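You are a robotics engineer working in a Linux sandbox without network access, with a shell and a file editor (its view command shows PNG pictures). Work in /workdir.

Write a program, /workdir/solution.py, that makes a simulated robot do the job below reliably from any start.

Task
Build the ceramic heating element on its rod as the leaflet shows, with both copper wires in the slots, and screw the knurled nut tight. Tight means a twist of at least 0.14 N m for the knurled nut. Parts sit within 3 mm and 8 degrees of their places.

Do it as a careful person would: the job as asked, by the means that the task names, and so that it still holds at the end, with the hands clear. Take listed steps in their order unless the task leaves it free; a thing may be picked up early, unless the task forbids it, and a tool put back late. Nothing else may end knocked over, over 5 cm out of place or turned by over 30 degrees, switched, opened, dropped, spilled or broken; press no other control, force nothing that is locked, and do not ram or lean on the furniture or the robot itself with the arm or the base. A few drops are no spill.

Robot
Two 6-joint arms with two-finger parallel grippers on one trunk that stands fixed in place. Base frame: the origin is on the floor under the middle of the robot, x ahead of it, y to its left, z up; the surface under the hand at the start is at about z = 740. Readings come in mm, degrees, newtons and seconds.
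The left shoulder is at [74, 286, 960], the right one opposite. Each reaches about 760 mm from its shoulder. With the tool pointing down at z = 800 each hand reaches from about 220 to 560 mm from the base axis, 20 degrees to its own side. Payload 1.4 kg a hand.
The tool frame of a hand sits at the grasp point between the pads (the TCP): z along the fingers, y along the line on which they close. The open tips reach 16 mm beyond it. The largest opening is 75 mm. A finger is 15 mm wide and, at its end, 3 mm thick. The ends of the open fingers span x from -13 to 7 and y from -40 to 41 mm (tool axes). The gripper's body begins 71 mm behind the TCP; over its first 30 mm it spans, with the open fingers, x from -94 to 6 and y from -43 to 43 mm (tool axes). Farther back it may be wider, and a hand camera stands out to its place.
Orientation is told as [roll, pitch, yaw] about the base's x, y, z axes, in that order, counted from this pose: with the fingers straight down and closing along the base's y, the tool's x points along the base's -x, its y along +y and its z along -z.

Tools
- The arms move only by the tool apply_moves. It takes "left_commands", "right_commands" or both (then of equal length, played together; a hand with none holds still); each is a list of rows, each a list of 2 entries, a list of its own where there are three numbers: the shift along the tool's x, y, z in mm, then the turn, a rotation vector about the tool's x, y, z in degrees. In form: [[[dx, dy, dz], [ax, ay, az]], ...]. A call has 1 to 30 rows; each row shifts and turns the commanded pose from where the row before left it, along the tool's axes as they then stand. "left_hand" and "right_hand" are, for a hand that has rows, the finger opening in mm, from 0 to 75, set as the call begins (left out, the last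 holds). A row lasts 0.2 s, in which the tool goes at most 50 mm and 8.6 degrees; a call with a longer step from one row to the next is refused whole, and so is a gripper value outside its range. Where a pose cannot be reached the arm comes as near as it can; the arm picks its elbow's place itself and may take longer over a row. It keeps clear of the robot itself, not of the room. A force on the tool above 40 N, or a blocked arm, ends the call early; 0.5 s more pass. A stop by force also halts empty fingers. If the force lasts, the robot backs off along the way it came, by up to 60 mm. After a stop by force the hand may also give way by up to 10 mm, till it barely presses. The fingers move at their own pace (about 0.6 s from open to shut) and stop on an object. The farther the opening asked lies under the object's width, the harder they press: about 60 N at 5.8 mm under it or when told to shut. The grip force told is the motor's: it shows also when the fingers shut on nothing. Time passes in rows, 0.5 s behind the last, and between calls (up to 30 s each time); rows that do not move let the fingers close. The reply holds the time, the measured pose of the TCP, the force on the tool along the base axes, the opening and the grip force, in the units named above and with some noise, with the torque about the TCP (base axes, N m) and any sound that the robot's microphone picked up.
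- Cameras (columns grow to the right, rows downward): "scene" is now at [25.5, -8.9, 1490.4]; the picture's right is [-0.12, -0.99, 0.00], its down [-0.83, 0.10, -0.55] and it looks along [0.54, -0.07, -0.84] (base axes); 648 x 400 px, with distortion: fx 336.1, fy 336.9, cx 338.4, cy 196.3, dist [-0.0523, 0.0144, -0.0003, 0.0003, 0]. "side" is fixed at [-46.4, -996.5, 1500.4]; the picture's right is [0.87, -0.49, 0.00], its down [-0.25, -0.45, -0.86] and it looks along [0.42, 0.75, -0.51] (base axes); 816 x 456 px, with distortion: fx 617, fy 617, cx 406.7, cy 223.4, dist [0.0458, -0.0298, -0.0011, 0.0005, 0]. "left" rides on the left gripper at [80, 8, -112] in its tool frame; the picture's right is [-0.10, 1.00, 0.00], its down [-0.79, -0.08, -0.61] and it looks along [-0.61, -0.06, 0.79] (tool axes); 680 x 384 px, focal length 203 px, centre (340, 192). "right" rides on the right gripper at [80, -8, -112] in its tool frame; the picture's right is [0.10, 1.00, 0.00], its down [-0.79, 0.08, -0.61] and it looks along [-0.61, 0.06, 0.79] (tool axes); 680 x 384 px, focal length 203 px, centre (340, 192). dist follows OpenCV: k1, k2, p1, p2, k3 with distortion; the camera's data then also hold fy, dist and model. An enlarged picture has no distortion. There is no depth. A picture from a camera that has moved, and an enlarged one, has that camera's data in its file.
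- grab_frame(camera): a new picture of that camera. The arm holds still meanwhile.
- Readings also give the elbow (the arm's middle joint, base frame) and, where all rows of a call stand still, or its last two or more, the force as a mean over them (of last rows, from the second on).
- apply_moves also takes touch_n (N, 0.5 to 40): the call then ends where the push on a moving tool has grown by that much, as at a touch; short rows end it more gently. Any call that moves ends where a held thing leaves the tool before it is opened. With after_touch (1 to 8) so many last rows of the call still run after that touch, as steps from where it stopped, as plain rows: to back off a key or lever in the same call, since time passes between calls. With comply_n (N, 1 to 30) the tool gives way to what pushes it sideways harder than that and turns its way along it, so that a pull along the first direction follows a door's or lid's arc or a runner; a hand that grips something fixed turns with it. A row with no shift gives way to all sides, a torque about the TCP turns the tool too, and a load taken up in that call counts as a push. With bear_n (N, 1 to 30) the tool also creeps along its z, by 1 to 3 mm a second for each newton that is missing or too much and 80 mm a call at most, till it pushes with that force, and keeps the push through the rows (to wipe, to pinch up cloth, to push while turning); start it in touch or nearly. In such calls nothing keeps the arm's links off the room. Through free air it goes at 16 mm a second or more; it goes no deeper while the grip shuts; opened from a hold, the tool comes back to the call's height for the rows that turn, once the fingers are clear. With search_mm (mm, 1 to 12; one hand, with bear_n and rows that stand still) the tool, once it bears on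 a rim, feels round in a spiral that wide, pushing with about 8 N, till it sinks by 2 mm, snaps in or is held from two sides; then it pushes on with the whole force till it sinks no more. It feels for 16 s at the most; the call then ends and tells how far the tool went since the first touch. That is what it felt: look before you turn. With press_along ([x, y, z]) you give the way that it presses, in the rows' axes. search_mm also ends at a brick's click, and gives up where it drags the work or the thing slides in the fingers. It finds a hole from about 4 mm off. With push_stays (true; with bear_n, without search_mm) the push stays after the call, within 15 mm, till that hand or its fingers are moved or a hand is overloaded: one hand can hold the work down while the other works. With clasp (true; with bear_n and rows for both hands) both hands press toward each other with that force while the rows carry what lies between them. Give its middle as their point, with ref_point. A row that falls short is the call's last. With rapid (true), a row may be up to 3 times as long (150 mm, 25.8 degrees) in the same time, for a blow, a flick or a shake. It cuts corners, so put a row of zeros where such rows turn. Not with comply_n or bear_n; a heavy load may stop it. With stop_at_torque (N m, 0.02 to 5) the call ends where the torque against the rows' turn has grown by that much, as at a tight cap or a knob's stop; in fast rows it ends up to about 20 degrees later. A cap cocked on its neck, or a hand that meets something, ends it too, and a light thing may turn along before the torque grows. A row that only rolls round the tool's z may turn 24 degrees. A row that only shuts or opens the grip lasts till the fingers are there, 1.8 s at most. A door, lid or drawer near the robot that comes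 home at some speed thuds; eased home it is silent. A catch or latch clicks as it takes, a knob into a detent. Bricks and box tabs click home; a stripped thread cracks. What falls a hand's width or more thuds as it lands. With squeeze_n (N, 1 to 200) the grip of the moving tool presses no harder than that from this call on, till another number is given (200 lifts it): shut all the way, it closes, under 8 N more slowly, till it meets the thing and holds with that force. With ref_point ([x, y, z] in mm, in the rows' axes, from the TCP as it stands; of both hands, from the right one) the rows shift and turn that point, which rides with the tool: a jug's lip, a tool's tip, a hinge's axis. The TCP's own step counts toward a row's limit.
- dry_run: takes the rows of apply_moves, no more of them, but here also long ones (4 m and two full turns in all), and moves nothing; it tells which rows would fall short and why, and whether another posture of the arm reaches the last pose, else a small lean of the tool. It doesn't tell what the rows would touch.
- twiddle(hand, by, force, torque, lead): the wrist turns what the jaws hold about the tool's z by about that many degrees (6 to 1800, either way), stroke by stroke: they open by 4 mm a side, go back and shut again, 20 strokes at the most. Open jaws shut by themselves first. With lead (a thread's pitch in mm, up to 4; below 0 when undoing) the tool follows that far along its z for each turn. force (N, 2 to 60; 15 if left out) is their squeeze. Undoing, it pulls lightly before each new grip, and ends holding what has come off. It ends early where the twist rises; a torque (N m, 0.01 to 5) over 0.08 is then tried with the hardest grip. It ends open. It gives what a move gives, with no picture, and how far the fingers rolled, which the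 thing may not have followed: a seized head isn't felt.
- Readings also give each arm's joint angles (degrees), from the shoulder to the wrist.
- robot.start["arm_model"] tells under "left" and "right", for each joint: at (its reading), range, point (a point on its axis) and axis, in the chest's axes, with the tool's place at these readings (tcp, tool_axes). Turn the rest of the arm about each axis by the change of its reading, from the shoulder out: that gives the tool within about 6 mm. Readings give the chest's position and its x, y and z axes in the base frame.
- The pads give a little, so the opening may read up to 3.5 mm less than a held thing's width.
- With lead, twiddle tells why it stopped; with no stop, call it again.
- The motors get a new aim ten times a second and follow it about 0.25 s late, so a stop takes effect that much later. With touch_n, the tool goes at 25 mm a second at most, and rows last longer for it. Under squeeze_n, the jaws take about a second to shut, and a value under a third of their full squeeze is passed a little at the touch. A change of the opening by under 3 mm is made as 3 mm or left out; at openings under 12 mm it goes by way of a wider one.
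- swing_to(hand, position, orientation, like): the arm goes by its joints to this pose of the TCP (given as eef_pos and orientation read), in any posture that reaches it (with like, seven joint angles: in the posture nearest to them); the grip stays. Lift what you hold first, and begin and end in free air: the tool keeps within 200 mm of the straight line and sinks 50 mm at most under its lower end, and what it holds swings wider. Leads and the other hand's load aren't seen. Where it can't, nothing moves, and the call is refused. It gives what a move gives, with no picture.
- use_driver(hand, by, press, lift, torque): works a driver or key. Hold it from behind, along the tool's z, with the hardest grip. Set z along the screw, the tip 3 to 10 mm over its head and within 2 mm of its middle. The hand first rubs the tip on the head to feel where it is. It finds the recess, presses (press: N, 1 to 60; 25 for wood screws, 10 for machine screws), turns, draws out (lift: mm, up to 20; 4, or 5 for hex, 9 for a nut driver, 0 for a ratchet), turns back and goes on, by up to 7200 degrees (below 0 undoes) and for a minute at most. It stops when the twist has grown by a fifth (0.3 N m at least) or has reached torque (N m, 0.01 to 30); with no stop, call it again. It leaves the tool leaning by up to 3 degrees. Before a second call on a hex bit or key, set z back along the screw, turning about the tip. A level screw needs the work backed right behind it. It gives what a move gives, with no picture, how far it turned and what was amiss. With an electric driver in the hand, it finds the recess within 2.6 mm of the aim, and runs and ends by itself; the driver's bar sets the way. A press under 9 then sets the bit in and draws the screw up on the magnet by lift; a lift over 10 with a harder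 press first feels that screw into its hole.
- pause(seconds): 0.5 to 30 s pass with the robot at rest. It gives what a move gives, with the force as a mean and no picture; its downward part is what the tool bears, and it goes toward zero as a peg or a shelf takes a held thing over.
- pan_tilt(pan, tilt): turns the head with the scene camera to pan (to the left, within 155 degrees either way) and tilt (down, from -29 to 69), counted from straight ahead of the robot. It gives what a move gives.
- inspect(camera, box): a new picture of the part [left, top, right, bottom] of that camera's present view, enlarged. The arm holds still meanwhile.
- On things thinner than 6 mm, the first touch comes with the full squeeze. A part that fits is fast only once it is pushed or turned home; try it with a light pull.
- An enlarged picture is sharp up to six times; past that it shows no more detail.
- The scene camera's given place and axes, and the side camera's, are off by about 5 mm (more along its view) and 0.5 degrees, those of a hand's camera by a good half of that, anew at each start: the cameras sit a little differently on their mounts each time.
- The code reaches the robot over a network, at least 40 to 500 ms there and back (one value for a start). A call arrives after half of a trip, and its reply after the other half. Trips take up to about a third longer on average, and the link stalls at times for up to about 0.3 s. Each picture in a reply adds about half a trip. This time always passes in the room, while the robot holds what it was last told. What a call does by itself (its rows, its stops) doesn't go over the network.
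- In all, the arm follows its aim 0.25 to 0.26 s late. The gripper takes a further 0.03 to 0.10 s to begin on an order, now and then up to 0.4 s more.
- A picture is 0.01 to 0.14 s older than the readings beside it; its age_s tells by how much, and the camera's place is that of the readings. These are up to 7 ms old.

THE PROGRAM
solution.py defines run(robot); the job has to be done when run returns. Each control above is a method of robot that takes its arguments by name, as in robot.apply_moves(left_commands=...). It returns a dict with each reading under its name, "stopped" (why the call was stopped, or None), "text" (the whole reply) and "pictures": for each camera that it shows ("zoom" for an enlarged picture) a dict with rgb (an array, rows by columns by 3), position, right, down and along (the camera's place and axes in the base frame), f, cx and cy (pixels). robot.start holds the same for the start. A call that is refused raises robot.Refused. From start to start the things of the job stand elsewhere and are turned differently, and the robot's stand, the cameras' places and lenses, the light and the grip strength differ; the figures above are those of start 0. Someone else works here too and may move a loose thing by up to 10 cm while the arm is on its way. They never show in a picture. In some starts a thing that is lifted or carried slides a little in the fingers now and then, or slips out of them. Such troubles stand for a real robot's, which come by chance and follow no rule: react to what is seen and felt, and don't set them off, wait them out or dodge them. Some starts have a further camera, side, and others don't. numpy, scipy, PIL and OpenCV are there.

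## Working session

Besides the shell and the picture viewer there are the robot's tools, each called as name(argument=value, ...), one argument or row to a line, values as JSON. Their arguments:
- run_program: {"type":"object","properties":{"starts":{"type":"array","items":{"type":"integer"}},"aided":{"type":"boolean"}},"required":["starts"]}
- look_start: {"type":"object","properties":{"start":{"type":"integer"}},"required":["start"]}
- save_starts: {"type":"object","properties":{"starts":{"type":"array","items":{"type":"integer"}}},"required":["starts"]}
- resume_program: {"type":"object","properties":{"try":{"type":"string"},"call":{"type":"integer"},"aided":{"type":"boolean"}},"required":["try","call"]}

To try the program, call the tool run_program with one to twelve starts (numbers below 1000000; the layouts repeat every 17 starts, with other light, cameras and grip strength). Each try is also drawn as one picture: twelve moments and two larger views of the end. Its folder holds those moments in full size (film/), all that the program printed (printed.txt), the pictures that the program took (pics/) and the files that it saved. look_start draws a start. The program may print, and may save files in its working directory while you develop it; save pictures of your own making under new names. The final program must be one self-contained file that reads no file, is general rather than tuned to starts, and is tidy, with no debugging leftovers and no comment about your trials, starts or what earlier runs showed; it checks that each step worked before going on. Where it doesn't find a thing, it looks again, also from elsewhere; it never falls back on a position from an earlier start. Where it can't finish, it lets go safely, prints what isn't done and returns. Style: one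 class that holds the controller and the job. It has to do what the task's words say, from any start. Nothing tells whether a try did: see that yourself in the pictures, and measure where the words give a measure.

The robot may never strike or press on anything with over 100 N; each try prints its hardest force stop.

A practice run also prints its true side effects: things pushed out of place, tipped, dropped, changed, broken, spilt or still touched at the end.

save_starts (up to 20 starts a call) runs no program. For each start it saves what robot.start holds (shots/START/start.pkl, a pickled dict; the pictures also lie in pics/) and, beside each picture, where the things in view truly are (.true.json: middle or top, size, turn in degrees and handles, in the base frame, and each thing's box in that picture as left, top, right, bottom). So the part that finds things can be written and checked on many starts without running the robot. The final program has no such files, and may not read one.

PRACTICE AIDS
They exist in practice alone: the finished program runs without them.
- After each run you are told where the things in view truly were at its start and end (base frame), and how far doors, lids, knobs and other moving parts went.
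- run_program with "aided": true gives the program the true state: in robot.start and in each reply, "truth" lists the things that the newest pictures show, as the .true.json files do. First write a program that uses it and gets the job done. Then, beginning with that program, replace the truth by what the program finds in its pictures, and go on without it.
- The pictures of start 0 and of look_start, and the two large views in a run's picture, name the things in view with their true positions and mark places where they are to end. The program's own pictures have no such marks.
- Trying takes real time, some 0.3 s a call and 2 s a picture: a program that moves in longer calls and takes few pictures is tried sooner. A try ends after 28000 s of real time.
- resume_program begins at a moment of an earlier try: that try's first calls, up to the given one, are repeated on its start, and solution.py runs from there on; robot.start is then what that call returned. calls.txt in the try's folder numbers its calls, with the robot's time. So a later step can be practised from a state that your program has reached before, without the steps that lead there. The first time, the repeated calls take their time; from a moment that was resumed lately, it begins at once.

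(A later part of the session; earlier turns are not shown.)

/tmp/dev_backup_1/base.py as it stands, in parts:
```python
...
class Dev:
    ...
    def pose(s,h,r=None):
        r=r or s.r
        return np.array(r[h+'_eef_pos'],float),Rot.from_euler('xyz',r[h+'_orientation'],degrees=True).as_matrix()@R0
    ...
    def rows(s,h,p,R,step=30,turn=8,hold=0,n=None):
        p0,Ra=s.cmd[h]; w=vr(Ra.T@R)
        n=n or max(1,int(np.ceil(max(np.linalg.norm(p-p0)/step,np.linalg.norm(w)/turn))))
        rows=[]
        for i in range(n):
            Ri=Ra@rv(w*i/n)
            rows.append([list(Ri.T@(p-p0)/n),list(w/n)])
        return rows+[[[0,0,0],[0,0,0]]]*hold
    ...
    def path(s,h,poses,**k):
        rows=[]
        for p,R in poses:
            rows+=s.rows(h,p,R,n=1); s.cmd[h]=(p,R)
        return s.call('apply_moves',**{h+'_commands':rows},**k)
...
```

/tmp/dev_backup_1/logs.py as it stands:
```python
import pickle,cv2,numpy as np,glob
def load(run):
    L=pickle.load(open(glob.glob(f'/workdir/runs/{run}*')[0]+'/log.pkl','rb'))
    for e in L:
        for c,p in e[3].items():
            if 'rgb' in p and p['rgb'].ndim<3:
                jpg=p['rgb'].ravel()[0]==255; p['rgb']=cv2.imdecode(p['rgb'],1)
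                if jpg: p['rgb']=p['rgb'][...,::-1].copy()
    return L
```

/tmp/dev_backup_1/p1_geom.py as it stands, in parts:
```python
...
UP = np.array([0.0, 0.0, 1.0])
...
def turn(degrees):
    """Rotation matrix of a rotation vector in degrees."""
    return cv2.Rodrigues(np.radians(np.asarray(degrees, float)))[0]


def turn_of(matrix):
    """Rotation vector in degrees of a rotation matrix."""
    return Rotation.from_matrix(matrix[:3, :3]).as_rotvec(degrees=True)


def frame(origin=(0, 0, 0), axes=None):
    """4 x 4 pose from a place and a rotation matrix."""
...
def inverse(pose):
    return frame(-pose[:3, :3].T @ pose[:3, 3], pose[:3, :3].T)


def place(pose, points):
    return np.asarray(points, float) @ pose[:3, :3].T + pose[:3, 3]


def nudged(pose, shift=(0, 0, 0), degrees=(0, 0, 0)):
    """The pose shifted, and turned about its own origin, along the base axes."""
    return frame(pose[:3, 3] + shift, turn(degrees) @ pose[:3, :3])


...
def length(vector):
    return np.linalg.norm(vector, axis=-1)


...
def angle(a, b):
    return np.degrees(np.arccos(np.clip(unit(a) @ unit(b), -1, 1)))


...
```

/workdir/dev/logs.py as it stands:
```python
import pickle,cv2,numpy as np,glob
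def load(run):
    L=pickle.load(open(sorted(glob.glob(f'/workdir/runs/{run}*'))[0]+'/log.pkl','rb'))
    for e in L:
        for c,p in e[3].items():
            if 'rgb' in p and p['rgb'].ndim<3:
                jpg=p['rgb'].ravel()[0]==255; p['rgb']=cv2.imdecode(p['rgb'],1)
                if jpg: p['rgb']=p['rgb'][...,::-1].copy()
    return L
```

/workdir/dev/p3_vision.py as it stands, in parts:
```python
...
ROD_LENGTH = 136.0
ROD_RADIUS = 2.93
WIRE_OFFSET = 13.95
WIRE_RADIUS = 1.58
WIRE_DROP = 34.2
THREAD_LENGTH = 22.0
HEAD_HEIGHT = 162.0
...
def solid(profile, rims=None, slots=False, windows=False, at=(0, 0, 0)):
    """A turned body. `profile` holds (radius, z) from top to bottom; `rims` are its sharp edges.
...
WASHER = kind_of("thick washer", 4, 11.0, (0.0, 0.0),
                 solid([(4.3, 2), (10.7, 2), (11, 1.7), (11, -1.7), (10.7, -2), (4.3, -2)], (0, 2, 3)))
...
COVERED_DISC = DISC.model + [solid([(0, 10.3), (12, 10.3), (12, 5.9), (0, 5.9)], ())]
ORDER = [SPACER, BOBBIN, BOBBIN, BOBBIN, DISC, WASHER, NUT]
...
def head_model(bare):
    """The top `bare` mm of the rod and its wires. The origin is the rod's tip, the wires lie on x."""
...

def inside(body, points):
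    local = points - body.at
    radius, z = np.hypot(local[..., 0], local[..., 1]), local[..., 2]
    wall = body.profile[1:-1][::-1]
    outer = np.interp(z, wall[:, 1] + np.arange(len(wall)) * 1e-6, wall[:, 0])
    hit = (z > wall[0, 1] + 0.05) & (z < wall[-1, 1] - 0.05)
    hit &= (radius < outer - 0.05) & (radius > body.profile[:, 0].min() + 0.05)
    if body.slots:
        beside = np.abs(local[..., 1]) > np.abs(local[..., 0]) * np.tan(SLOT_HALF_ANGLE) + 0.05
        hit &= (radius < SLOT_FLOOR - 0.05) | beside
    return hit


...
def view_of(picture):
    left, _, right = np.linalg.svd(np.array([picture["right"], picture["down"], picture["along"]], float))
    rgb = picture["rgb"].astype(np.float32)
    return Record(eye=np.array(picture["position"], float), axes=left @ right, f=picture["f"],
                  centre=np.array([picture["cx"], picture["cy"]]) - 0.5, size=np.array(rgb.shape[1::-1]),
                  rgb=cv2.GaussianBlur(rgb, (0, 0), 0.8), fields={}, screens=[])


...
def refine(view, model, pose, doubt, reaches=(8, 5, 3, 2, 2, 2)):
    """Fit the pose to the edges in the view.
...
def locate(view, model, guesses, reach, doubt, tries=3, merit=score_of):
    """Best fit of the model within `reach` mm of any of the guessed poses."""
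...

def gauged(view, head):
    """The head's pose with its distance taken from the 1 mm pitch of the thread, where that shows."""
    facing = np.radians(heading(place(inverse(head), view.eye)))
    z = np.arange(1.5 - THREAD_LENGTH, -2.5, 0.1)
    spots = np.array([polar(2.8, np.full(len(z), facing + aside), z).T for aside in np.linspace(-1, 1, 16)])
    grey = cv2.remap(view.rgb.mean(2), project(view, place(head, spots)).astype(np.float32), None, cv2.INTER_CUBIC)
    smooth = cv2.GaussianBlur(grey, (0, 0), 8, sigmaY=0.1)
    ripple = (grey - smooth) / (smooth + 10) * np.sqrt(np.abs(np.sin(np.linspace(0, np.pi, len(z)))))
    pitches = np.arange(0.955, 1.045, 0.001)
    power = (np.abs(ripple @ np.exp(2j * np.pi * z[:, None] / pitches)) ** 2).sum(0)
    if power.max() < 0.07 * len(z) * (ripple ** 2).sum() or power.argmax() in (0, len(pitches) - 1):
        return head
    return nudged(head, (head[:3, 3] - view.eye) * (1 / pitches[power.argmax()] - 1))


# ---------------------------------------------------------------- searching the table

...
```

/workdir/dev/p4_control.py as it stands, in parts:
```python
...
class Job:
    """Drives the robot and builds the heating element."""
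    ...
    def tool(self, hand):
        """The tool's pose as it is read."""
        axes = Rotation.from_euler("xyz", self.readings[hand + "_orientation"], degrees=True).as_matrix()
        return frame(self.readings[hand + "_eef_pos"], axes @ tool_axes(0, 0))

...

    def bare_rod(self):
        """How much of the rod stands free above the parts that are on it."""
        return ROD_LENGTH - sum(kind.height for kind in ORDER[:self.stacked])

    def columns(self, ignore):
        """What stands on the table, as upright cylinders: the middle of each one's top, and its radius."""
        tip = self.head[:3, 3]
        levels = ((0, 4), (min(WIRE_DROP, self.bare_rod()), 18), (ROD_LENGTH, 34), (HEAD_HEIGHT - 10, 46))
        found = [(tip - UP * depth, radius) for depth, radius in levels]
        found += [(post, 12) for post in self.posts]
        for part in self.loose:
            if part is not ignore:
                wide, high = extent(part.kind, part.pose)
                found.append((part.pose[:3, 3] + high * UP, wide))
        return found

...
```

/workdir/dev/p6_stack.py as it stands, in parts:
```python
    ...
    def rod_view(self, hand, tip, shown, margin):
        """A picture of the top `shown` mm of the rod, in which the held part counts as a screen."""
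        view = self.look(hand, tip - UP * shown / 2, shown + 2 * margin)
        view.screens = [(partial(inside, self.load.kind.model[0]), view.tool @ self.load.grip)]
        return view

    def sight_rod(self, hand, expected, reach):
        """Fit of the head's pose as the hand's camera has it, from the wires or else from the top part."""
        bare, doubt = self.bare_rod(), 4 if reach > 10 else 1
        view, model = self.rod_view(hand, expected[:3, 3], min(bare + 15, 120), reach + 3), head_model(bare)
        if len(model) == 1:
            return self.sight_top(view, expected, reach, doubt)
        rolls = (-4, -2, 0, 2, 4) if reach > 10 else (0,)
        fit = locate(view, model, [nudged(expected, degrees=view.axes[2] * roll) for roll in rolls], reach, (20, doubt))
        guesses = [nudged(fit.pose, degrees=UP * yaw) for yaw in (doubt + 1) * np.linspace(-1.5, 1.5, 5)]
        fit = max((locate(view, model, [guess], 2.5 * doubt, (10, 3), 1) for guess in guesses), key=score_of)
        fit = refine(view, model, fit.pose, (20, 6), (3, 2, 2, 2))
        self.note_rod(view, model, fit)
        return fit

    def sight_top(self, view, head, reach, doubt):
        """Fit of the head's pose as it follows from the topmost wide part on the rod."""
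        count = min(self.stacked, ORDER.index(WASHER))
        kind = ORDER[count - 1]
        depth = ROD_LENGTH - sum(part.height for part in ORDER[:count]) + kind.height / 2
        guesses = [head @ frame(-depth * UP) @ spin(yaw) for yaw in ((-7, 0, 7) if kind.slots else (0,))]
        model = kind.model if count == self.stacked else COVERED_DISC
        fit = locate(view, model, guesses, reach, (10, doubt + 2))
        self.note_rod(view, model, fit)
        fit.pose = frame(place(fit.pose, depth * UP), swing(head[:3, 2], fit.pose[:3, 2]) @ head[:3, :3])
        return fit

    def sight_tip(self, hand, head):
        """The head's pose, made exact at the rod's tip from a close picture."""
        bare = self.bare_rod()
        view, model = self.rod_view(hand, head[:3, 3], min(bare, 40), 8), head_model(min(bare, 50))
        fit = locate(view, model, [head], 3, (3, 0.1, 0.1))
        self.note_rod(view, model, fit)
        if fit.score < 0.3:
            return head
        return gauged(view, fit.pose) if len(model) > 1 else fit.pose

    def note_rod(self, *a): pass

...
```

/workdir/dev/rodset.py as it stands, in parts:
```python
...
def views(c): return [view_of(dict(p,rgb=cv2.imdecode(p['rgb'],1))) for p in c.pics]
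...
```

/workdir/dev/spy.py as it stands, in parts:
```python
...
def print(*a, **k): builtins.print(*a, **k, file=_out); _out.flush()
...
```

```bash
cd /workdir && python3 - <<'EOF'
p='dev/p3_vision.py'; s=open(p).read()
s=s.replace("ROD_RADIUS = 2.93\nWIRE_OFFSET = 13.95\nWIRE_RADIUS = 1.58\nWIRE_DROP = 34.2\nTHREAD_LENGTH = 22.0","ROD_RADIUS = 2.9\nWIRE_OFFSET = 13.78\nWIRE_RADIUS = 1.56\nWIRE_DROP = 33.8\nTHREAD_LENGTH = 21.8")
a=s.index("def gauged("); b=s.index("# ---------------------------------------------------------------- searching the table")
open('dev/gauged_old.txt','w').write(s[a:b])
s=s[:a]+s[b:]
open(p,'w').write(s)
p='dev/p6_stack.py'; s=open(p).read()
a=s.index("    def sight_rod("); b=s.index("    def sight_top(")
s=s[:a]+'''    def sight_rod(self, hand, expected, reach):
        """Fit of the head's pose as the hand's camera has it, from the rod, the wires and the topmost part."""
        bare, doubt = self.bare_rod(), 4 if reach > 10 else 1
        view = self.rod_view(hand, expected[:3, 3], bare + 20 if self.stacked else 110, reach + 3)
        model = head_model(bare)
        if len(model) == 1:
            return self.sight_top(view, expected, reach, doubt)
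        if self.stacked:
            top = ORDER[self.stacked - 1]
            model.append(solid(top.model[0].profile, slots=True, at=-UP * (bare + top.height / 2)))
        rolls = (-4, -2, 0, 2, 4) if reach > 10 else (0,)
        fit = locate(view, model, [nudged(expected, degrees=view.axes[2] * roll) for roll in rolls], reach, (8, doubt))
        guesses = [nudged(fit.pose, degrees=UP * yaw) for yaw in (doubt + 1) * np.linspace(-1.5, 1.5, 5)]
        fit = max((locate(view, model, [guess], 2.5 * doubt, (6, 3), 1) for guess in guesses), key=score_of)
        fit = refine(view, model, fit.pose, (10, 6), (3, 2, 2, 2))
        self.note_rod(view, model, fit)
        return fit

'''+s[b:]
s=s.replace('''        if fit.score < 0.3:
            return head
        return gauged(view, fit.pose) if len(model) > 1 else fit.pose
''','''        return fit.pose if fit.score > 0.3 else head
''')
open(p,'w').write(s)
EOF
cat > dev/t37.py <<'EOF'
import sys,warnings,time; sys.path.insert(0,'dev'); warnings.simplefilter('ignore')
from rodset import *
C=pickle.load(open('/tmp/rodset.pkl','rb')); N=turn([0,0,-90]); rng=np.random.default_rng(int(sys.argv[1])); rows=[]; t0=time.time()
for c in C:
    V=views(c); kind=ORDER[c.stacked]; far=c.rel[2]-kind.height/2>17
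    for v in V[1:]: v.screens=[(partial(inside,kind.model[0]),c.part)]
    true=frame(c.part[:3,3]-c.rel,N); Z=turn([0,0,-c.az])
    err=lambda h:(Z@(N@place(inverse(h),c.part[:3,3])-c.rel))
    s=Job.__new__(Job); s.stacked=c.stacked; it=iter(V[1:]); s.rod_view=lambda *a:next(it)
    prior=nudged(true,np.clip(rng.normal(0,9,3),-17,17),rng.normal(0,1.5,3)*[0,0,1]) if far or 1 else true
    f=s.sight_rod(c.hand,prior,24); h=f.pose
    if not far:
        it=iter(V[1:]); f=s.sight_rod(c.hand,nudged(h,Z.T@[rng.normal(0,3),rng.normal(0,1),rng.normal(0,1)]),5); h=f.pose
    if len(V)==3: h=s.sight_tip(c.hand,h)
    e=err(h); rows.append([c.stacked,far,*e,f.score])
    if length(e)>(6 if far else 3): print(c.run,c.i,c.stacked,'far' if far else 'near',round(c.az),e,round(f.score,2),(prior-true)[:3,3])
R=np.array(rows)
for far in (1,0):
  for n in range(7):
    sel=(R[:,0]==n)&(R[:,1]==far); print(far,n,sel.sum(),R[sel,2:].mean(0),R[sel,2:].std(0))
print(time.time()-t0)
EOF
(python3 dev/t37.py 1 > /tmp/o1 &  python3 dev/t37.py 2 > /tmp/o2; wait); cat /tmp/o1; grep start /tmp/o2
```

```text
021_start5 236 5 far 34 [5.46 1.   2.59] 0.77 [  8.06  -3.11 -13.34]
021_start5 272 5 near 33 [12.1   2.03  0.88] 0.67 [-0.01  4.01  4.22]
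021_start5 287 5 near 33 [9.39 0.65 1.  ] 0.67 [ -1.25   0.3  -12.83]
021_start5 300 5 near 33 [12.23  1.5   0.07] 0.68 [  3.45  -7.88 -13.63]
021_start5 315 5 near 33 [11.06  1.54  0.8 ] 0.67 [ 0.31  0.12 -6.43]
021_start16 234 2 near -62 [ 1.51 -7.05 -0.66] 0.59 [-15.04   7.47  -5.17]
014_start12 211 5 near 40 [ 4.35  0.79 -0.27] 0.7 [12.95  0.    2.92]
014_start3 194 5 near -33 [-2.87  1.36  0.65] 0.66 [5.06 8.48 3.4 ]
021_start1 177 4 near 32 [ 5.46 -0.38 -1.06] 0.46 [ -0.2   -2.78 -12.72]
021_start1 207 5 near 32 [ 6.32  0.98 -1.46] 0.67 [ 7.01 -2.74 -6.13]
014_start1 195 5 far 32 [ -1.5  -18.98  -7.4 ] 0.22 [ 8.31 11.45 -0.23]
014_start1 199 5 near 33 [13.24  0.51 -2.22] 0.69 [ 4.02  2.42 -9.96]
014_start1 211 5 near 34 [13.94  1.04 -2.15] 0.67 [ 8.57  5.09 10.65]
014_start1 222 5 near 33 [13.29  0.83 -2.33] 0.66 [ 2.84 -5.51 -3.45]
014_start1 233 5 near 33 [12.85 -0.26 -2.04] 0.67 [ 1.38 -7.54 -7.56]
1 0 7 [-0.65  0.47 -0.07  0.76] [2.47 0.39 1.08 0.06]
1 1 7 [-1.37  0.24  0.49  0.77] [2.08 0.44 0.8  0.05]
1 2 8 [ 0.74 -0.   -0.04  0.7 ] [0.97 0.54 0.46 0.1 ]
1 3 6 [-0.43  0.25  0.68  0.73] [0.56 0.71 0.74 0.05]
1 4 6 [ 1.02 -0.07 -0.4   0.74] [0.59 0.4  0.31 0.02]
1 5 7 [ 0.54 -2.66 -0.14  0.66] [3.4  6.69 3.14 0.18]
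1 6 2 [ 0.24 -0.68  0.46  0.73] [0.02 0.05 0.06 0.01]
0 0 11 [0.4  0.14 0.12 0.77] [0.75 0.41 0.6  0.05]
0 1 8 [0.36 0.17 0.05 0.76] [0.86 0.46 0.36 0.05]
0 2 11 [ 0.39 -0.56 -0.37  0.73] [0.62 2.23 0.39 0.09]
0 3 6 [-0.66 -0.01  0.22  0.72] [0.92 0.35 0.28 0.06]
0 4 6 [ 1.86 -0.21 -0.4   0.68] [1.69 0.22 0.5  0.1 ]
0 5 13 [ 7.91  1.03 -0.46  0.67] [6.07 0.57 1.31 0.01]
0 6 2 [-0.04  0.23 -0.11  0.68] [0.2  0.22 0.04 0.01]
51.52784752845764
021_start5 236 5 far 34 [5.56 1.24 2.52] 0.77 [-11.29  -7.97  15.9 ]
021_start5 272 5 near 33 [12.16  1.95  0.87] 0.67 [ 1.71 10.16 -7.52]
021_start5 287 5 near 33 [9.28 0.98 1.01] 0.67 [-3.91 -6.33 -6.1 ]
021_start5 300 5 near 33 [12.28  0.82  0.07] 0.67 [17.    2.87 -4.11]
021_start5 315 5 near 33 [11.07  1.72  0.8 ] 0.67 [ 8.09 -1.42 -8.71]
014_start12 58 0 near 49 [-4.95 -0.2   0.51] 0.63 [17.   17.    8.58]
014_start12 179 4 far 41 [ 0.55  0.59 27.12] 0.48 [ -4.26 -17.    -9.6 ]
014_start12 211 5 near 40 [ 4.52  0.87 -0.31] 0.7 [-4.78 -0.42 -8.96]
014_start3 194 5 near -33 [-3.01  1.37  0.72] 0.66 [ -0.62  -6.95 -17.  ]
014_start8 100 2 far -27 [ 7.4  -0.53 -3.03] 0.74 [ -4.96  -8.59 -13.64]
021_start1 177 4 near 32 [ 3.57 -0.63 -0.48] 0.48 [-2.83 -2.14 -6.21]
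021_start1 207 5 near 32 [ 6.32  0.94 -1.46] 0.68 [-16.41  16.62   1.9 ]
021_start1 235 6 near 64 [17.25  0.05 -6.56] 0.42 [-10.42   1.42  -3.77]
014_start1 195 5 far 32 [12.8  -0.11 -0.43] 0.66 [-12.22   0.47  -2.32]
014_start1 199 5 near 33 [13.14  0.69 -2.2 ] 0.69 [-17.     9.7   -2.73]
014_start1 211 5 near 34 [13.94  1.26 -2.15] 0.67 [-1.97  1.08 12.15]
014_start1 222 5 near 33 [13.24  1.02 -2.32] 0.67 [ 4.89 -5.8   9.26]
014_start1 233 5 near 33 [ 4.6  -1.28  3.03] 0.43 [ 11.67   4.62 -17.  ]
```

```bash
cd /workdir && python3 - <<'EOF'
p='dev/p3_vision.py'; s=open(p).read()
s=s.replace('''def inside(body, points):''','''def bare_rod(stacked):
    """How much of the rod stands free above the first so many parts."""
    return ROD_LENGTH - sum(kind.height for kind in ORDER[:stacked])


def stack_model(stacked):
    """The free end of the rod, and below it the topmost wide part."""
    count = min(stacked, ORDER.index(WASHER))
    top = ORDER[count - 1]
    bodies = COVERED_DISC if count < stacked else top.model if count else []
    middle = -UP * (bare_rod(count) + top.height / 2)
    return head_model(bare_rod(stacked)) + [solid(body.profile, body.rims, body.slots, at=middle) for body in bodies]


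def inside(body, points):''')
open(p,'w').write(s)
p='dev/p6_stack.py'; s=open(p).read()
a=s.index("    def sight_rod("); b=s.index("    def sight_tip(")
s=s[:a]+'''    def sight_rod(self, hand, expected, reach):
        """Fit of the head's pose as the hand's camera has it."""
        model, doubt = stack_model(self.stacked), 4 if reach > 10 else 1
        view = self.rod_view(hand, expected[:3, 3], bare_rod(self.stacked) + 20 if self.stacked else 110, reach + 3)
        rolls = (-4, -2, 0, 2, 4) if reach > 10 else (0,)
        guesses = [nudged(expected, degrees=view.axes[2] * roll) for roll in rolls]
        fit = locate(view, model, guesses, reach, (8, doubt, 12), 6)
        guesses = [nudged(fit.pose, degrees=UP * yaw) for yaw in (doubt + 1) * np.linspace(-1.5, 1.5, 5)]
        fit = max((locate(view, model, [guess], 2.5 * doubt, (6, 3), 1) for guess in guesses), key=score_of)
        fit = refine(view, model, fit.pose, (10, 6), (3, 2, 2, 2))
        self.note_rod(view, model, fit)
        return fit

'''+s[b:]
s=s.replace("self.bare_rod()","bare_rod(self.stacked)")
open(p,'w').write(s)
for p in ('dev/p4_control.py','dev/p5_survey.py'):
    s=open(p).read()
    if 'p4' in p:
        a=s.index("    def bare_rod("); b=s.index("    def columns("); s=s[:a]+s[b:]
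    s=s.replace("self.bare_rod()","bare_rod(self.stacked)"); open(p,'w').write(s)
s=open('dev/t37.py').read()
s=s.replace("e=err(h);","e=err(h)*[c.stacked!=5,1,1];")
open('dev/t37.py','w').write(s)
EOF
(python3 dev/t37.py 1 > /tmp/o1 &  python3 dev/t37.py 2 > /tmp/o2; wait); cat /tmp/o1; grep start /tmp/o2; python3 mos.py /tmp/b.png 3 0.75 1 runs/021_start5/v0229_sher.jpg runs/021_start5/v0232_sher.jpg runs/021_start5/v0234_sher.jpg runs/021_start5/v0235_sher.jpg runs/021_start5/v0271_sher.jpg runs/021_start5/v0278_sher.jpg
```

```text
021_start5 300 5 near 33 [0.   3.11 0.06] 0.58 [  3.45  -7.88 -13.63]
021_start5 315 5 near 33 [0.   3.03 0.78] 0.58 [ 0.31  0.12 -6.43]
021_start16 333 2 far 30 [ 8.09  0.3  -2.88] 0.52 [ 17.     7.92 -10.25]
014_start1 211 5 near 34 [ 0.    4.58 -2.17] 0.65 [ 8.57  5.09 10.65]
1 0 7 [-0.79  0.47 -0.01  0.76] [2.46 0.39 1.1  0.06]
1 1 7 [-0.38  0.13  0.17  0.77] [1.33 0.34 0.56 0.05]
1 2 8 [ 1.41  0.07 -0.26  0.7 ] [2.58 0.54 1.01 0.1 ]
1 3 6 [-0.44  0.25  0.69  0.73] [0.56 0.71 0.75 0.05]
1 4 6 [ 0.81  0.68 -0.2   0.69] [0.68 0.44 0.44 0.04]
1 5 7 [0.   0.9  0.59 0.68] [0.   1.13 1.2  0.04]
1 6 2 [ 0.14 -0.23  0.38  0.65] [0.43 0.45 0.07 0.  ]
0 0 11 [0.36 0.15 0.14 0.77] [0.72 0.41 0.59 0.05]
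0 1 8 [ 0.26  0.17 -0.13  0.77] [0.68 0.45 0.51 0.03]
0 2 11 [ 0.34  0.11 -0.28  0.73] [0.54 0.86 0.45 0.08]
0 3 6 [-0.64 -0.02  0.21  0.72] [0.9  0.35 0.27 0.06]
0 4 6 [ 0.87  0.16 -0.08  0.63] [0.89 0.24 0.36 0.09]
0 5 13 [ 0.    1.24 -0.56  0.61] [0.   1.54 1.26 0.04]
0 6 2 [-0.13  0.21 -0.14  0.58] [0.07 0.16 0.03 0.01]
79.71641778945923
021_start16 333 2 far 30 [-6.94 -1.87 -0.88] 0.54 [ 0.92 -2.15 13.73]
014_start1 199 5 near 33 [ 0.    2.56 -2.28] 0.65 [-17.     9.7   -2.73]
014_start1 222 5 near 33 [ 0.    1.85 -2.38] 0.63 [ 4.89 -5.8   9.26]
```

View /tmp/b.png

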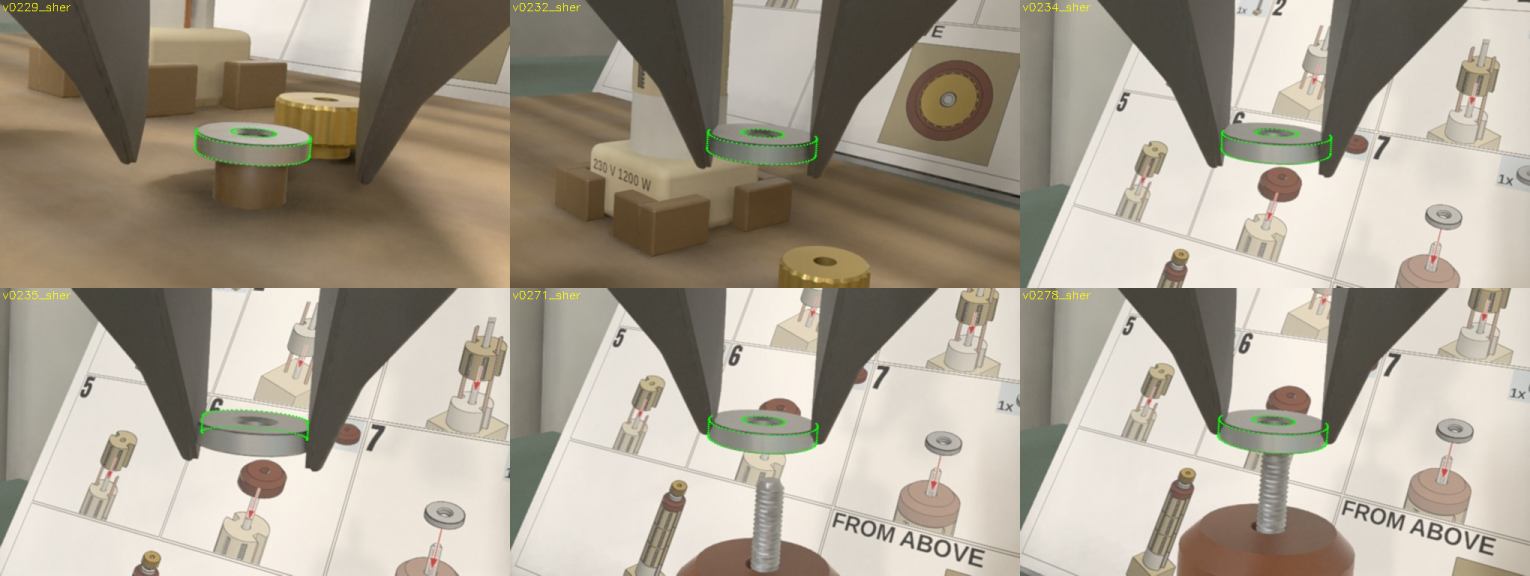

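```bash
cd /workdir && cat > dev/t38.py <<'EOF'
import sys,re,warnings; sys.path.insert(0,'dev'); warnings.simplefilter('ignore')
from lib import *
M={'old':WASHER.model,
 'r0123':[solid(WASHER.model[0].profile,(0,1,2,3))],
 'r013':[solid(WASHER.model[0].profile,(0,1,3))],
 'cyl':[solid([(4.3,2),(11,2),(11,-1.7),(4.3,-1.7)])],
 'cyl2':[solid([(4.3,2),(11,1.85),(11,-1.85),(4.3,-2)])]}
for run in ('021_start1','021_start5','014_start1','014_start12','014_start3','014_start8'):
    L=load(run); txt=open(sorted(glob.glob(f'runs/{run}*'))[0]+'/out.txt').read()
    s=Job(Record(start=dict(L[0][2],pictures=L[0][3])))
    rows=re.findall(r'\[(\d+) \d+s\] sight (\w) washer (\d+).*?grip \[([^\]]*)\]',txt)
    last=[r for r in rows if r[2]=='6']; first=[r for r in rows if r[2]=='8']
    for i,h,reach,g in last[:2][-1:]+first[:3]:
        hand={'l':'left','r':'right'}[h]; v=view_of(L[int(i)][3]['zoom']); tool=frame(v.eye,v.axes.T)@inverse(s.mounts[hand])
        g=np.array(g.split(),float); P=frame(place(tool,g)); out=[]
        for n,m in M.items():
            f=locate(v,m,[P],4,(5,4) if reach=='6' else (5,4,.1)); f=refine(v,m,f.pose,(5,4) if reach=='6' else (5,4,.1))
            w=locate(v,m,[nudged(P,degrees=tool[:3,1]*d) for d in range(-40,41,8) if abs(d)>10],8,(8,6,.1),8)
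            out.append('%s %.2f d%.1f t%.1f alt %.2f@%d'%(n,f.score,length(f.pose[:3,3]-v.eye)-length(P[:3,3]-v.eye),turn_of(f.pose)@tool[:3,1],w.score,angle(w.pose[:3,2],f.pose[:3,2])))
        print(run[-9:],i,reach,' | '.join(out))
EOF
python3 dev/t38.py
```

```text
21_start1 197 6 old 0.75 d-0.1 t-0.7 alt 0.60@24 | r0123 0.79 d0.1 t-0.7 alt 0.51@24 | r013 0.77 d0.1 t-0.8 alt 0.60@22 | cyl 0.67 d-0.1 t-0.4 alt 0.52@24 | cyl2 0.69 d0.5 t-1.4 alt 0.52@25
21_start1 200 8 old 0.71 d0.0 t-0.5 alt 0.48@16 | r0123 0.74 d0.0 t-0.5 alt 0.48@14 | r013 0.73 d0.0 t-0.6 alt 0.54@16 | cyl 0.59 d-0.0 t-0.5 alt 0.48@13 | cyl2 0.64 d0.0 t-0.1 alt 0.45@12
21_start1 202 8 old 0.56 d-0.0 t-0.5 alt 0.49@16 | r0123 0.61 d0.0 t-0.4 alt 0.42@24 | r013 0.59 d-0.0 t-1.3 alt 0.51@24 | cyl 0.60 d0.0 t-1.1 alt 0.42@23 | cyl2 0.67 d0.0 t-1.1 alt 0.56@12
21_start1 206 8 old 0.42 d0.0 t-1.5 alt 0.47@31 | r0123 0.52 d0.0 t4.3 alt 0.48@12 | r013 0.67 d0.0 t4.5 alt 0.53@12 | cyl 0.64 d0.0 t3.8 alt 0.52@12 | cyl2 0.52 d0.0 t3.6 alt 0.44@13
21_start5 229 6 old 0.61 d0.1 t-0.3 alt 0.67@22 | r0123 0.87 d0.1 t-1.5 alt 0.60@23 | r013 0.87 d0.1 t-1.5 alt 0.71@22 | cyl 0.74 d-0.0 t-1.1 alt 0.46@21 | cyl2 0.72 d0.1 t-1.2 alt 0.47@21
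21_start5 232 8 old 0.59 d-0.0 t-0.6 alt 0.41@22 | r0123 0.64 d-0.0 t-0.5 alt 0.42@15 | r013 0.65 d-0.0 t-0.5 alt 0.44@22 | cyl 0.60 d-0.0 t-0.1 alt 0.38@22 | cyl2 0.56 d-0.0 t-0.0 alt 0.47@12
21_start5 234 8 old 0.49 d-0.0 t0.4 alt 0.44@14 | r0123 0.61 d-0.0 t-0.9 alt 0.43@15 | r013 0.59 d-0.0 t-0.8 alt 0.49@15 | cyl 0.57 d-0.0 t-1.5 alt 0.43@16 | cyl2 0.64 d0.0 t-1.4 alt 0.43@16
21_start5 264 8 old 0.60 d-0.0 t0.6 alt 0.41@29 | r0123 0.66 d0.0 t0.6 alt 0.41@26 | r013 0.60 d-0.0 t-0.1 alt 0.42@29 | cyl 0.58 d0.0 t0.0 alt 0.50@14 | cyl2 0.65 d0.0 t0.1 alt 0.48@14
```

```bash
cd /workdir && sed -n '/\[355 740s\] STEP/,/STEP 2 4/p' runs/021_start16/out.txt | cut -c1-170; grep " nut \[" runs/021_start5/out.txt | awk '{print $(NF-2)}' | tr '\n' ' '; echo;  grep " nut \[" runs/021_start1/out.txt | awk '{print $(NF-2)}' | tr '\n' ' '; echo; grep " nut \[" runs/021_start5/out.txt | sed -n '1,8p;50,60p' | cut -c1-100; ls runs/021_start16/v03[5-9]*fit*
```

```text
[355 740s] STEP 2 3
[357 740s]   found thick washer 0.75 [ 462. -153.  764.] tilt 2 [(460, -160, 763, -90, 0)]
[358 740s]   found end disc 0.72 [ 554. -253.  765.] tilt 1 [(550, -260, 767, -90, 0)]
[359 740s]   found knurled nut 0.69 [ 491. -317.  763.] tilt 64 [(495, -330, 752, -4, 64)]
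[363 740s]   found wound bobbin 0.45 [ 403. -288.  765.] tilt 64 [(518, -65, 842, 82, 0)]
[364 740s]   found wound bobbin 0.42 [579. -66. 759.] tilt 3 [(519, -50, 814, -89, 0)]
[366 740s]   found wound bobbin 0.41 [400.  -0. 767.] tilt 64 [(519, -50, 814, -89, 0)]
[366 740s]   found wound bobbin 0.42 [505. -33. 775.] tilt 92 [(519, -50, 814, -89, 0)]
[369 740s]   found wound bobbin 0.43 [620. -89. 765.] tilt 50 [(519, -50, 814, -89, 0)]
[369 740s]   found wound bobbin 0.44 [406. -88. 754.] tilt 64 [(519, -50, 814, -89, 0)]
[369 740s]   found wound bobbin 0.41 [727. -28. 772.] tilt 91 [(519, -50, 814, -89, 0)]
[370 740s]   found wound bobbin 0.41 [404.  47. 757.] tilt 64 [(519, -50, 814, -89, 0)]
[372 740s]   found wound bobbin 0.42 [401. -12. 765.] tilt 64 [(519, -50, 814, -89, 0)]
[373 740s]   found wound bobbin 0.42 [398. 200. 767.] tilt 64 [(519, -50, 814, -89, 0)]
[373 740s]   found wound bobbin 0.45 [401. -47. 765.] tilt 64 [(519, -50, 814, -89, 0)]
[373 740s]   found wound bobbin 0.44 [407. -88. 753.] tilt 64 [(519, -50, 814, -89, 0)]
[373 740s]   found wound bobbin 0.42 [ 400. -231.  771.] tilt 64 [(518, -65, 842, 82, 0)]
[374 740s]   found wound bobbin 0.46 [ 400. -285.  772.] tilt 64 [(518, -65, 842, 82, 0)]
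[375 740s]   found wound bobbin 0.43 [ 400. -161.  770.] tilt 64 [(518, -65, 842, 82, 0)]
[375 740s]   found wound bobbin 0.4 [ 397. -189.  764.] tilt 64 [(518, -65, 842, 82, 0)]
[375 740s]   found wound bobbin 0.44 [ 401. -175.  767.] tilt 64 [(518, -65, 842, 82, 0)]
[375 740s]   found wound bobbin 0.44 [ 406. -177.  757.] tilt 64 [(519, -50, 814, -89, 0)]
[376 740s]   found wound bobbin 0.45 [402. -91. 764.] tilt 64 [(519, -50, 814, -89, 0)]
[384 834s]   found wound bobbin 0.46 [492. 193. 763.] tilt 89 [(519, -50, 814, -89, 0)]
[385 834s]   found wound bobbin 0.44 [537. 194. 761.] tilt 91 [(519, -50, 814, -89, 0)]
[386 834s]   found wound bobbin 0.44 [512. 194. 760.] tilt 91 [(519, -50, 814, -89, 0)]
[386 834s]   found wound bobbin 0.43 [578. 195. 765.] tilt 89 [(519, -50, 814, -89, 0)]
[387 834s]   found wound bobbin 0.43 [591. 195. 749.] tilt 91 [(519, -50, 814, -89, 0)]
[388 834s]   found wound bobbin 0.54 [411. 192. 770.] tilt 91 [(519, -50, 814, -89, 0)]
[388 834s]   found wound bobbin 0.46 [483. 193. 775.] tilt 89 [(519, -50, 814, -89, 0)]
[388 834s]   found wound bobbin 0.44 [428. 192. 757.] tilt 91 [(519, -50, 814, -89, 0)]
[388 834s]   found wound bobbin 0.45 [ 424. -321.  759.] tilt 31 [(518, -65, 842, 82, 0)]
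[389 834s] SURVEY [('sher', 462, -153, 763), ('disc', 553, -252, 767), (' nut', 497, -320, 755), ('bbin', 411, 192, 770)]
[392 834s] PLAN wound bobbin [411. 192. 770.] left REGRASP yaw -107 lean 24 cost 10.9 [ 3.  0. 10.] 6.2
[394 889s] sight l bobbin 30 sc 0.18 ag 0.16 st 0.09 [ -3.6   8.5 -19.4   5.2  -1.6  -2.3] grip [38.4 -2.  70.5] gap 55.7 [(519, -50, 814, -89, 0)]
Setback: the wound bobbin is not where it was
[398 895s] SEAT wound bobbin 0.63 off 19.1 [13.5  0.9 13.9  0.2 -0.1 -2.8] [(518, -65, 842, 82, 0)] [(520, -50, 833, -90, 0)]
[398 895s] STEP 2 4
0. 6.67 6.55 6.24 6.5 5.95 6.28 5.76 6.03 5.62 5.85 5.24 5.61 4.78 5.39 4.8 5.1 4.49 4.83 4.21 4.78 3.9 4.37 3.7 4.13 3.4 3.86 3.16 3.52 2.79 3.17 2.65 3.06 2.49 2.7 2.19 2.44 1.74 2.21 1.62 1.95 1.43 1.64 1.05 1.44 0.84 1.08 0.59 0.94 0.75 
-0. 6.83 6.26 6.3 5.88 6.5 5.59 6.23 5.31 5.92 5.06 5.68 4.85 5.38 4.61 5.19 4.25 4.45 4.06 4.06 3.83 4.5 3.45 4.24 3.3 3.97 3.13 3.67 2.87 3.5 2.53 3.24 2.65 2.3 2.18 2.24 1.91 1.96 1.7 1.76 1.36 1.4 1.16 1.42 0.91 1.31 0.61 0.75 0.47 0.51 
[330 623s] PLAN knurled nut [508. -92. 759.] right direct yaw 25 lean 46 cost 0.5 [ 5.  0. 13.] 1.0
[370 711s]   nut [ 4.4  4.1  8.6  0.  -1.5 -0. ] gap 6.67 Mz 0.01
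[372 715s]   nut [ 1.7  1.4  7.4 -0.6 -0.9 -0. ] gap 6.55 Mz -0.03
[377 726s]   nut [ 1.9  1.9  1.5  0.1 -0.5 -0. ] gap 6.24 Mz 0.01
[379 730s]   nut [ 0.6  1.6  2.  -0.3 -0.3  0. ] gap 6.5 Mz -0.06
[383 738s]   nut [ 1.   0.4  2.2 -0.2 -0.8  0. ] gap 5.95 Mz 0.0
[385 742s]   nut [ 0.1  0.3  1.4 -0.4 -0.2  0. ] gap 6.28 Mz -0.03
[389 750s]   nut [ 0.8 -0.4  1.3 -0.1 -0.5  0. ] gap 5.76 Mz -0.01
[568 1050s]   nut [ 0.5 -1.5 -2.8  0.3 -0.1  0. ] gap 0.75 Mz 0.02
runs/021_start16/v0357_fither.jpg
runs/021_start16/v0358_fitisc.jpg
runs/021_start16/v0359_fitnut.jpg
runs/021_start16/v0363_fitbin.jpg
runs/021_start16/v0364_fitbin.jpg
runs/021_start16/v0366_fitbin.jpg
runs/021_start16/v0369_fitbin.jpg
runs/021_start16/v0370_fitbin.jpg
runs/021_start16/v0372_fitbin.jpg
runs/021_start16/v0373_fitbin.jpg
runs/021_start16/v0374_fitbin.jpg
runs/021_start16/v0375_fitbin.jpg
runs/021_start16/v0376_fitbin.jpg
runs/021_start16/v0384_fitbin.jpg
runs/021_start16/v0385_fitbin.jpg
runs/021_start16/v0386_fitbin.jpg
runs/021_start16/v0387_fitbin.jpg
runs/021_start16/v0388_fitbin.jpg
```

```bash
cd /workdir && cat dev/fake.py dev/t26.py; tail -22 runs/019_start17/solution.py; cat mos.py | head -20
```

```text
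from lib import *
class Fake:
    """serves scene zooms from the tiles of run 019"""
    def __init__(s,n):
        L=load(f'019_start{n}'); s.start=dict(L[0][2],pictures=L[0][3]); s.n=0
        s.g=[e for e in L if e[0]=='grab_frame'][0]; s.p=p=s.g[3]['scene']; s.truth=s.g[2]['truth']
        s.F=F=p['f']*6; W,H=648*6,400*6; s.c=np.array([p['cx'],p['cy']])*6
        K=np.array([[p['f'],0,p['cx']-.5],[0,p['fy'],p['cy']-.5],[0,0,1]]); K2=np.array([[F,0,s.c[0]-.5],[0,F,s.c[1]-.5],[0,0,1]])
        im=cv2.remap(p['rgb'],*cv2.initUndistortRectifyMap(K,p['dist'],None,K2,(W,H),cv2.CV_32FC1),cv2.INTER_LINEAR).astype(np.float32); base=im.copy()
        for e in L:
            if e[0]!='inspect': continue
            q=e[3]['zoom']; k=F/q['f']; M=np.array([[k,0,s.c[0]-.5-k*(q['cx']-.5)],[0,k,s.c[1]-.5-k*(q['cy']-.5)]])
            w=cv2.warpAffine(q['rgb'],M,(W,H),flags=cv2.INTER_CUBIC); m=cv2.warpAffine(np.ones(q['rgb'].shape[:2],np.float32),M,(W,H))>.999
            im[m]=w[m]*(base[m].mean()/w[m].mean())
        s.im=np.clip(im,0,255).astype(np.uint8)
    def grab_frame(s,camera): return dict(s.g[2],pictures={'scene':s.p})
    def pan_tilt(s,**k): return dict(s.g[2],pictures={})
    def inspect(s,camera,box):
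        s.n+=1; b=np.round(np.array(box)*6).astype(int); k=648/(b[2]-b[0])
        im=cv2.resize(s.im[b[1]:b[3],b[0]:b[2]],None,fx=k,fy=k,interpolation=cv2.INTER_AREA)
        return dict(pictures={'zoom':dict(s.p,rgb=im,f=s.F*k,cx=(s.c[0]-b[0])*k,cy=(s.c[1]-b[1])*k)})
STARTS=(17,18,26,27,28,32,33,22)
import sys,time; sys.path.insert(0,'dev')
from fake import *
class T(Job):
    def park(s,h): pass
    def travel(s,*a): raise RuntimeError('missing')
    def note_fit(s,view,part,spot):
        if V: print('    ',part.kind.name,spot,round(part.score,2),round(stain(view,part.kind,part.pose),2),round(angle(part.pose[:3,2],UP)))
        s.pics.append(part)
V=len(sys.argv)>1
for n in map(int,sys.argv[1:]) if V else STARTS:
    f=Fake(n); s=T(f); s.pics=[]; t=time.time()
    try: s.survey(SPACER)
    except RuntimeError as e: print(e)
    y0=[t for t in f.truth if t['name']=='end disc'][0]['centre'][1]+210
    print(n,'head',s.head[:3,3]-[520,y0,914],round(heading(s.head[:3,0]),1),'pics',f.n,'fits',len(s.pics),round(time.time()-t,1),'s')
    for t in sorted(f.truth,key=lambda t:t['name']):
        K=[k for k in KINDS if k.name==t['name']]
        if not K: continue
        P=[p for p in s.loose if p.kind is K[0] and length(p.pose[:3,3]-t['centre'])<30]
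        if not P: print('   MISSING',t['name'],t['centre'],t['tilt']); continue
        p=P[0]; print('  ',t['name'][-6:],(p.pose[:3,3]-t['centre']).round(),round(p.score,2),'tilt',round(angle(p.pose[:3,2],UP)),t['tilt'],'yaw',round(wrapped(heading(p.pose[:3,0])-t['yaw'],180)) if K[0].slots else '',end=';')
    print('false',[(p.kind.name[-4:],round(float(p.score),2)) for p in s.pics if p.score>.38 and min(length(p.pose[:3,3]-t['centre']) for t in f.truth if t['name']==p.kind.name)>25])
        cv2.imwrite(f'v{len(LOG)-1:04d}_{tag}.jpg',im[::-1,::-1]); return v
def restored(robot,blob):
    import base64,zlib
    s=Dev.__new__(Dev); s.__dict__.update(pickle.loads(zlib.decompress(base64.b64decode(blob)))); s.robot=Spy(robot)
    K={k.name:k for k in ORDER}
    for p in s.loose+[s.load]*bool(s.load): p.kind=K[p.kind.name]
    return s
def run(robot):
    s=Dev(Spy(robot))
    try:
        for h in HANDS: s.park(h)
        s.call('pan_tilt',pan=0,tilt=55); p=s.call('grab_frame',camera='scene')['pictures']['scene']
        lens=view_of(p); say({k:v for k,v in p.items() if k!='rgb'})
        C=np.array([[x,y,z] for x,z in ((270,740),(780,740)) for y in (-520,520)]+[[520,0,930]],float)
        q=project(lens,C); lo=np.maximum(q.min(0),0); hi=np.minimum(q.max(0),lens.size); t=np.array([108,66.])
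        n=np.ceil((hi-lo)/t).astype(int); say(lo,hi,n)
        for j in range(n[1]):
            for i in range(n[0]):
                a=np.round(lo+(hi-lo-t)*[i/(n[0]-1),j/(n[1]-1)])
                s.call('inspect',camera='scene',box=np.r_[a,a+t].tolist())
    except Exception: print(traceback.format_exc())
    save()
import sys,cv2,numpy as np
def mosaic(files,out,cols=2,scale=1.0,gamma=1.0):
    ims=[cv2.imread(f) if isinstance(f,str) else f for f in files]
    if gamma!=1: ims=[(255*(i/255.)**gamma).astype(np.uint8) for i in ims]
    h=max(i.shape[0] for i in ims); w=max(i.shape[1] for i in ims)
    ims=[cv2.copyMakeBorder(i,0,h-i.shape[0],0,w-i.shape[1],cv2.BORDER_CONSTANT) for i in ims]
    for f,i in zip(files,ims):
        if isinstance(f,str): cv2.putText(i,f.split('/')[-1][:-4],(3,14),0,0.5,(0,255,255),1)
    while len(ims)%cols: ims.append(np.zeros_like(ims[0]))
    m=np.vstack([np.hstack(ims[i:i+cols]) for i in range(0,len(ims),cols)])
    if scale!=1: m=cv2.resize(m,None,fx=scale,fy=scale,interpolation=cv2.INTER_CUBIC if scale>1 else cv2.INTER_AREA)
    cv2.imwrite(out,m)
if __name__=='__main__':
    mosaic(sys.argv[5:],sys.argv[1],int(sys.argv[2]),float(sys.argv[3]),float(sys.argv[4]))
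```

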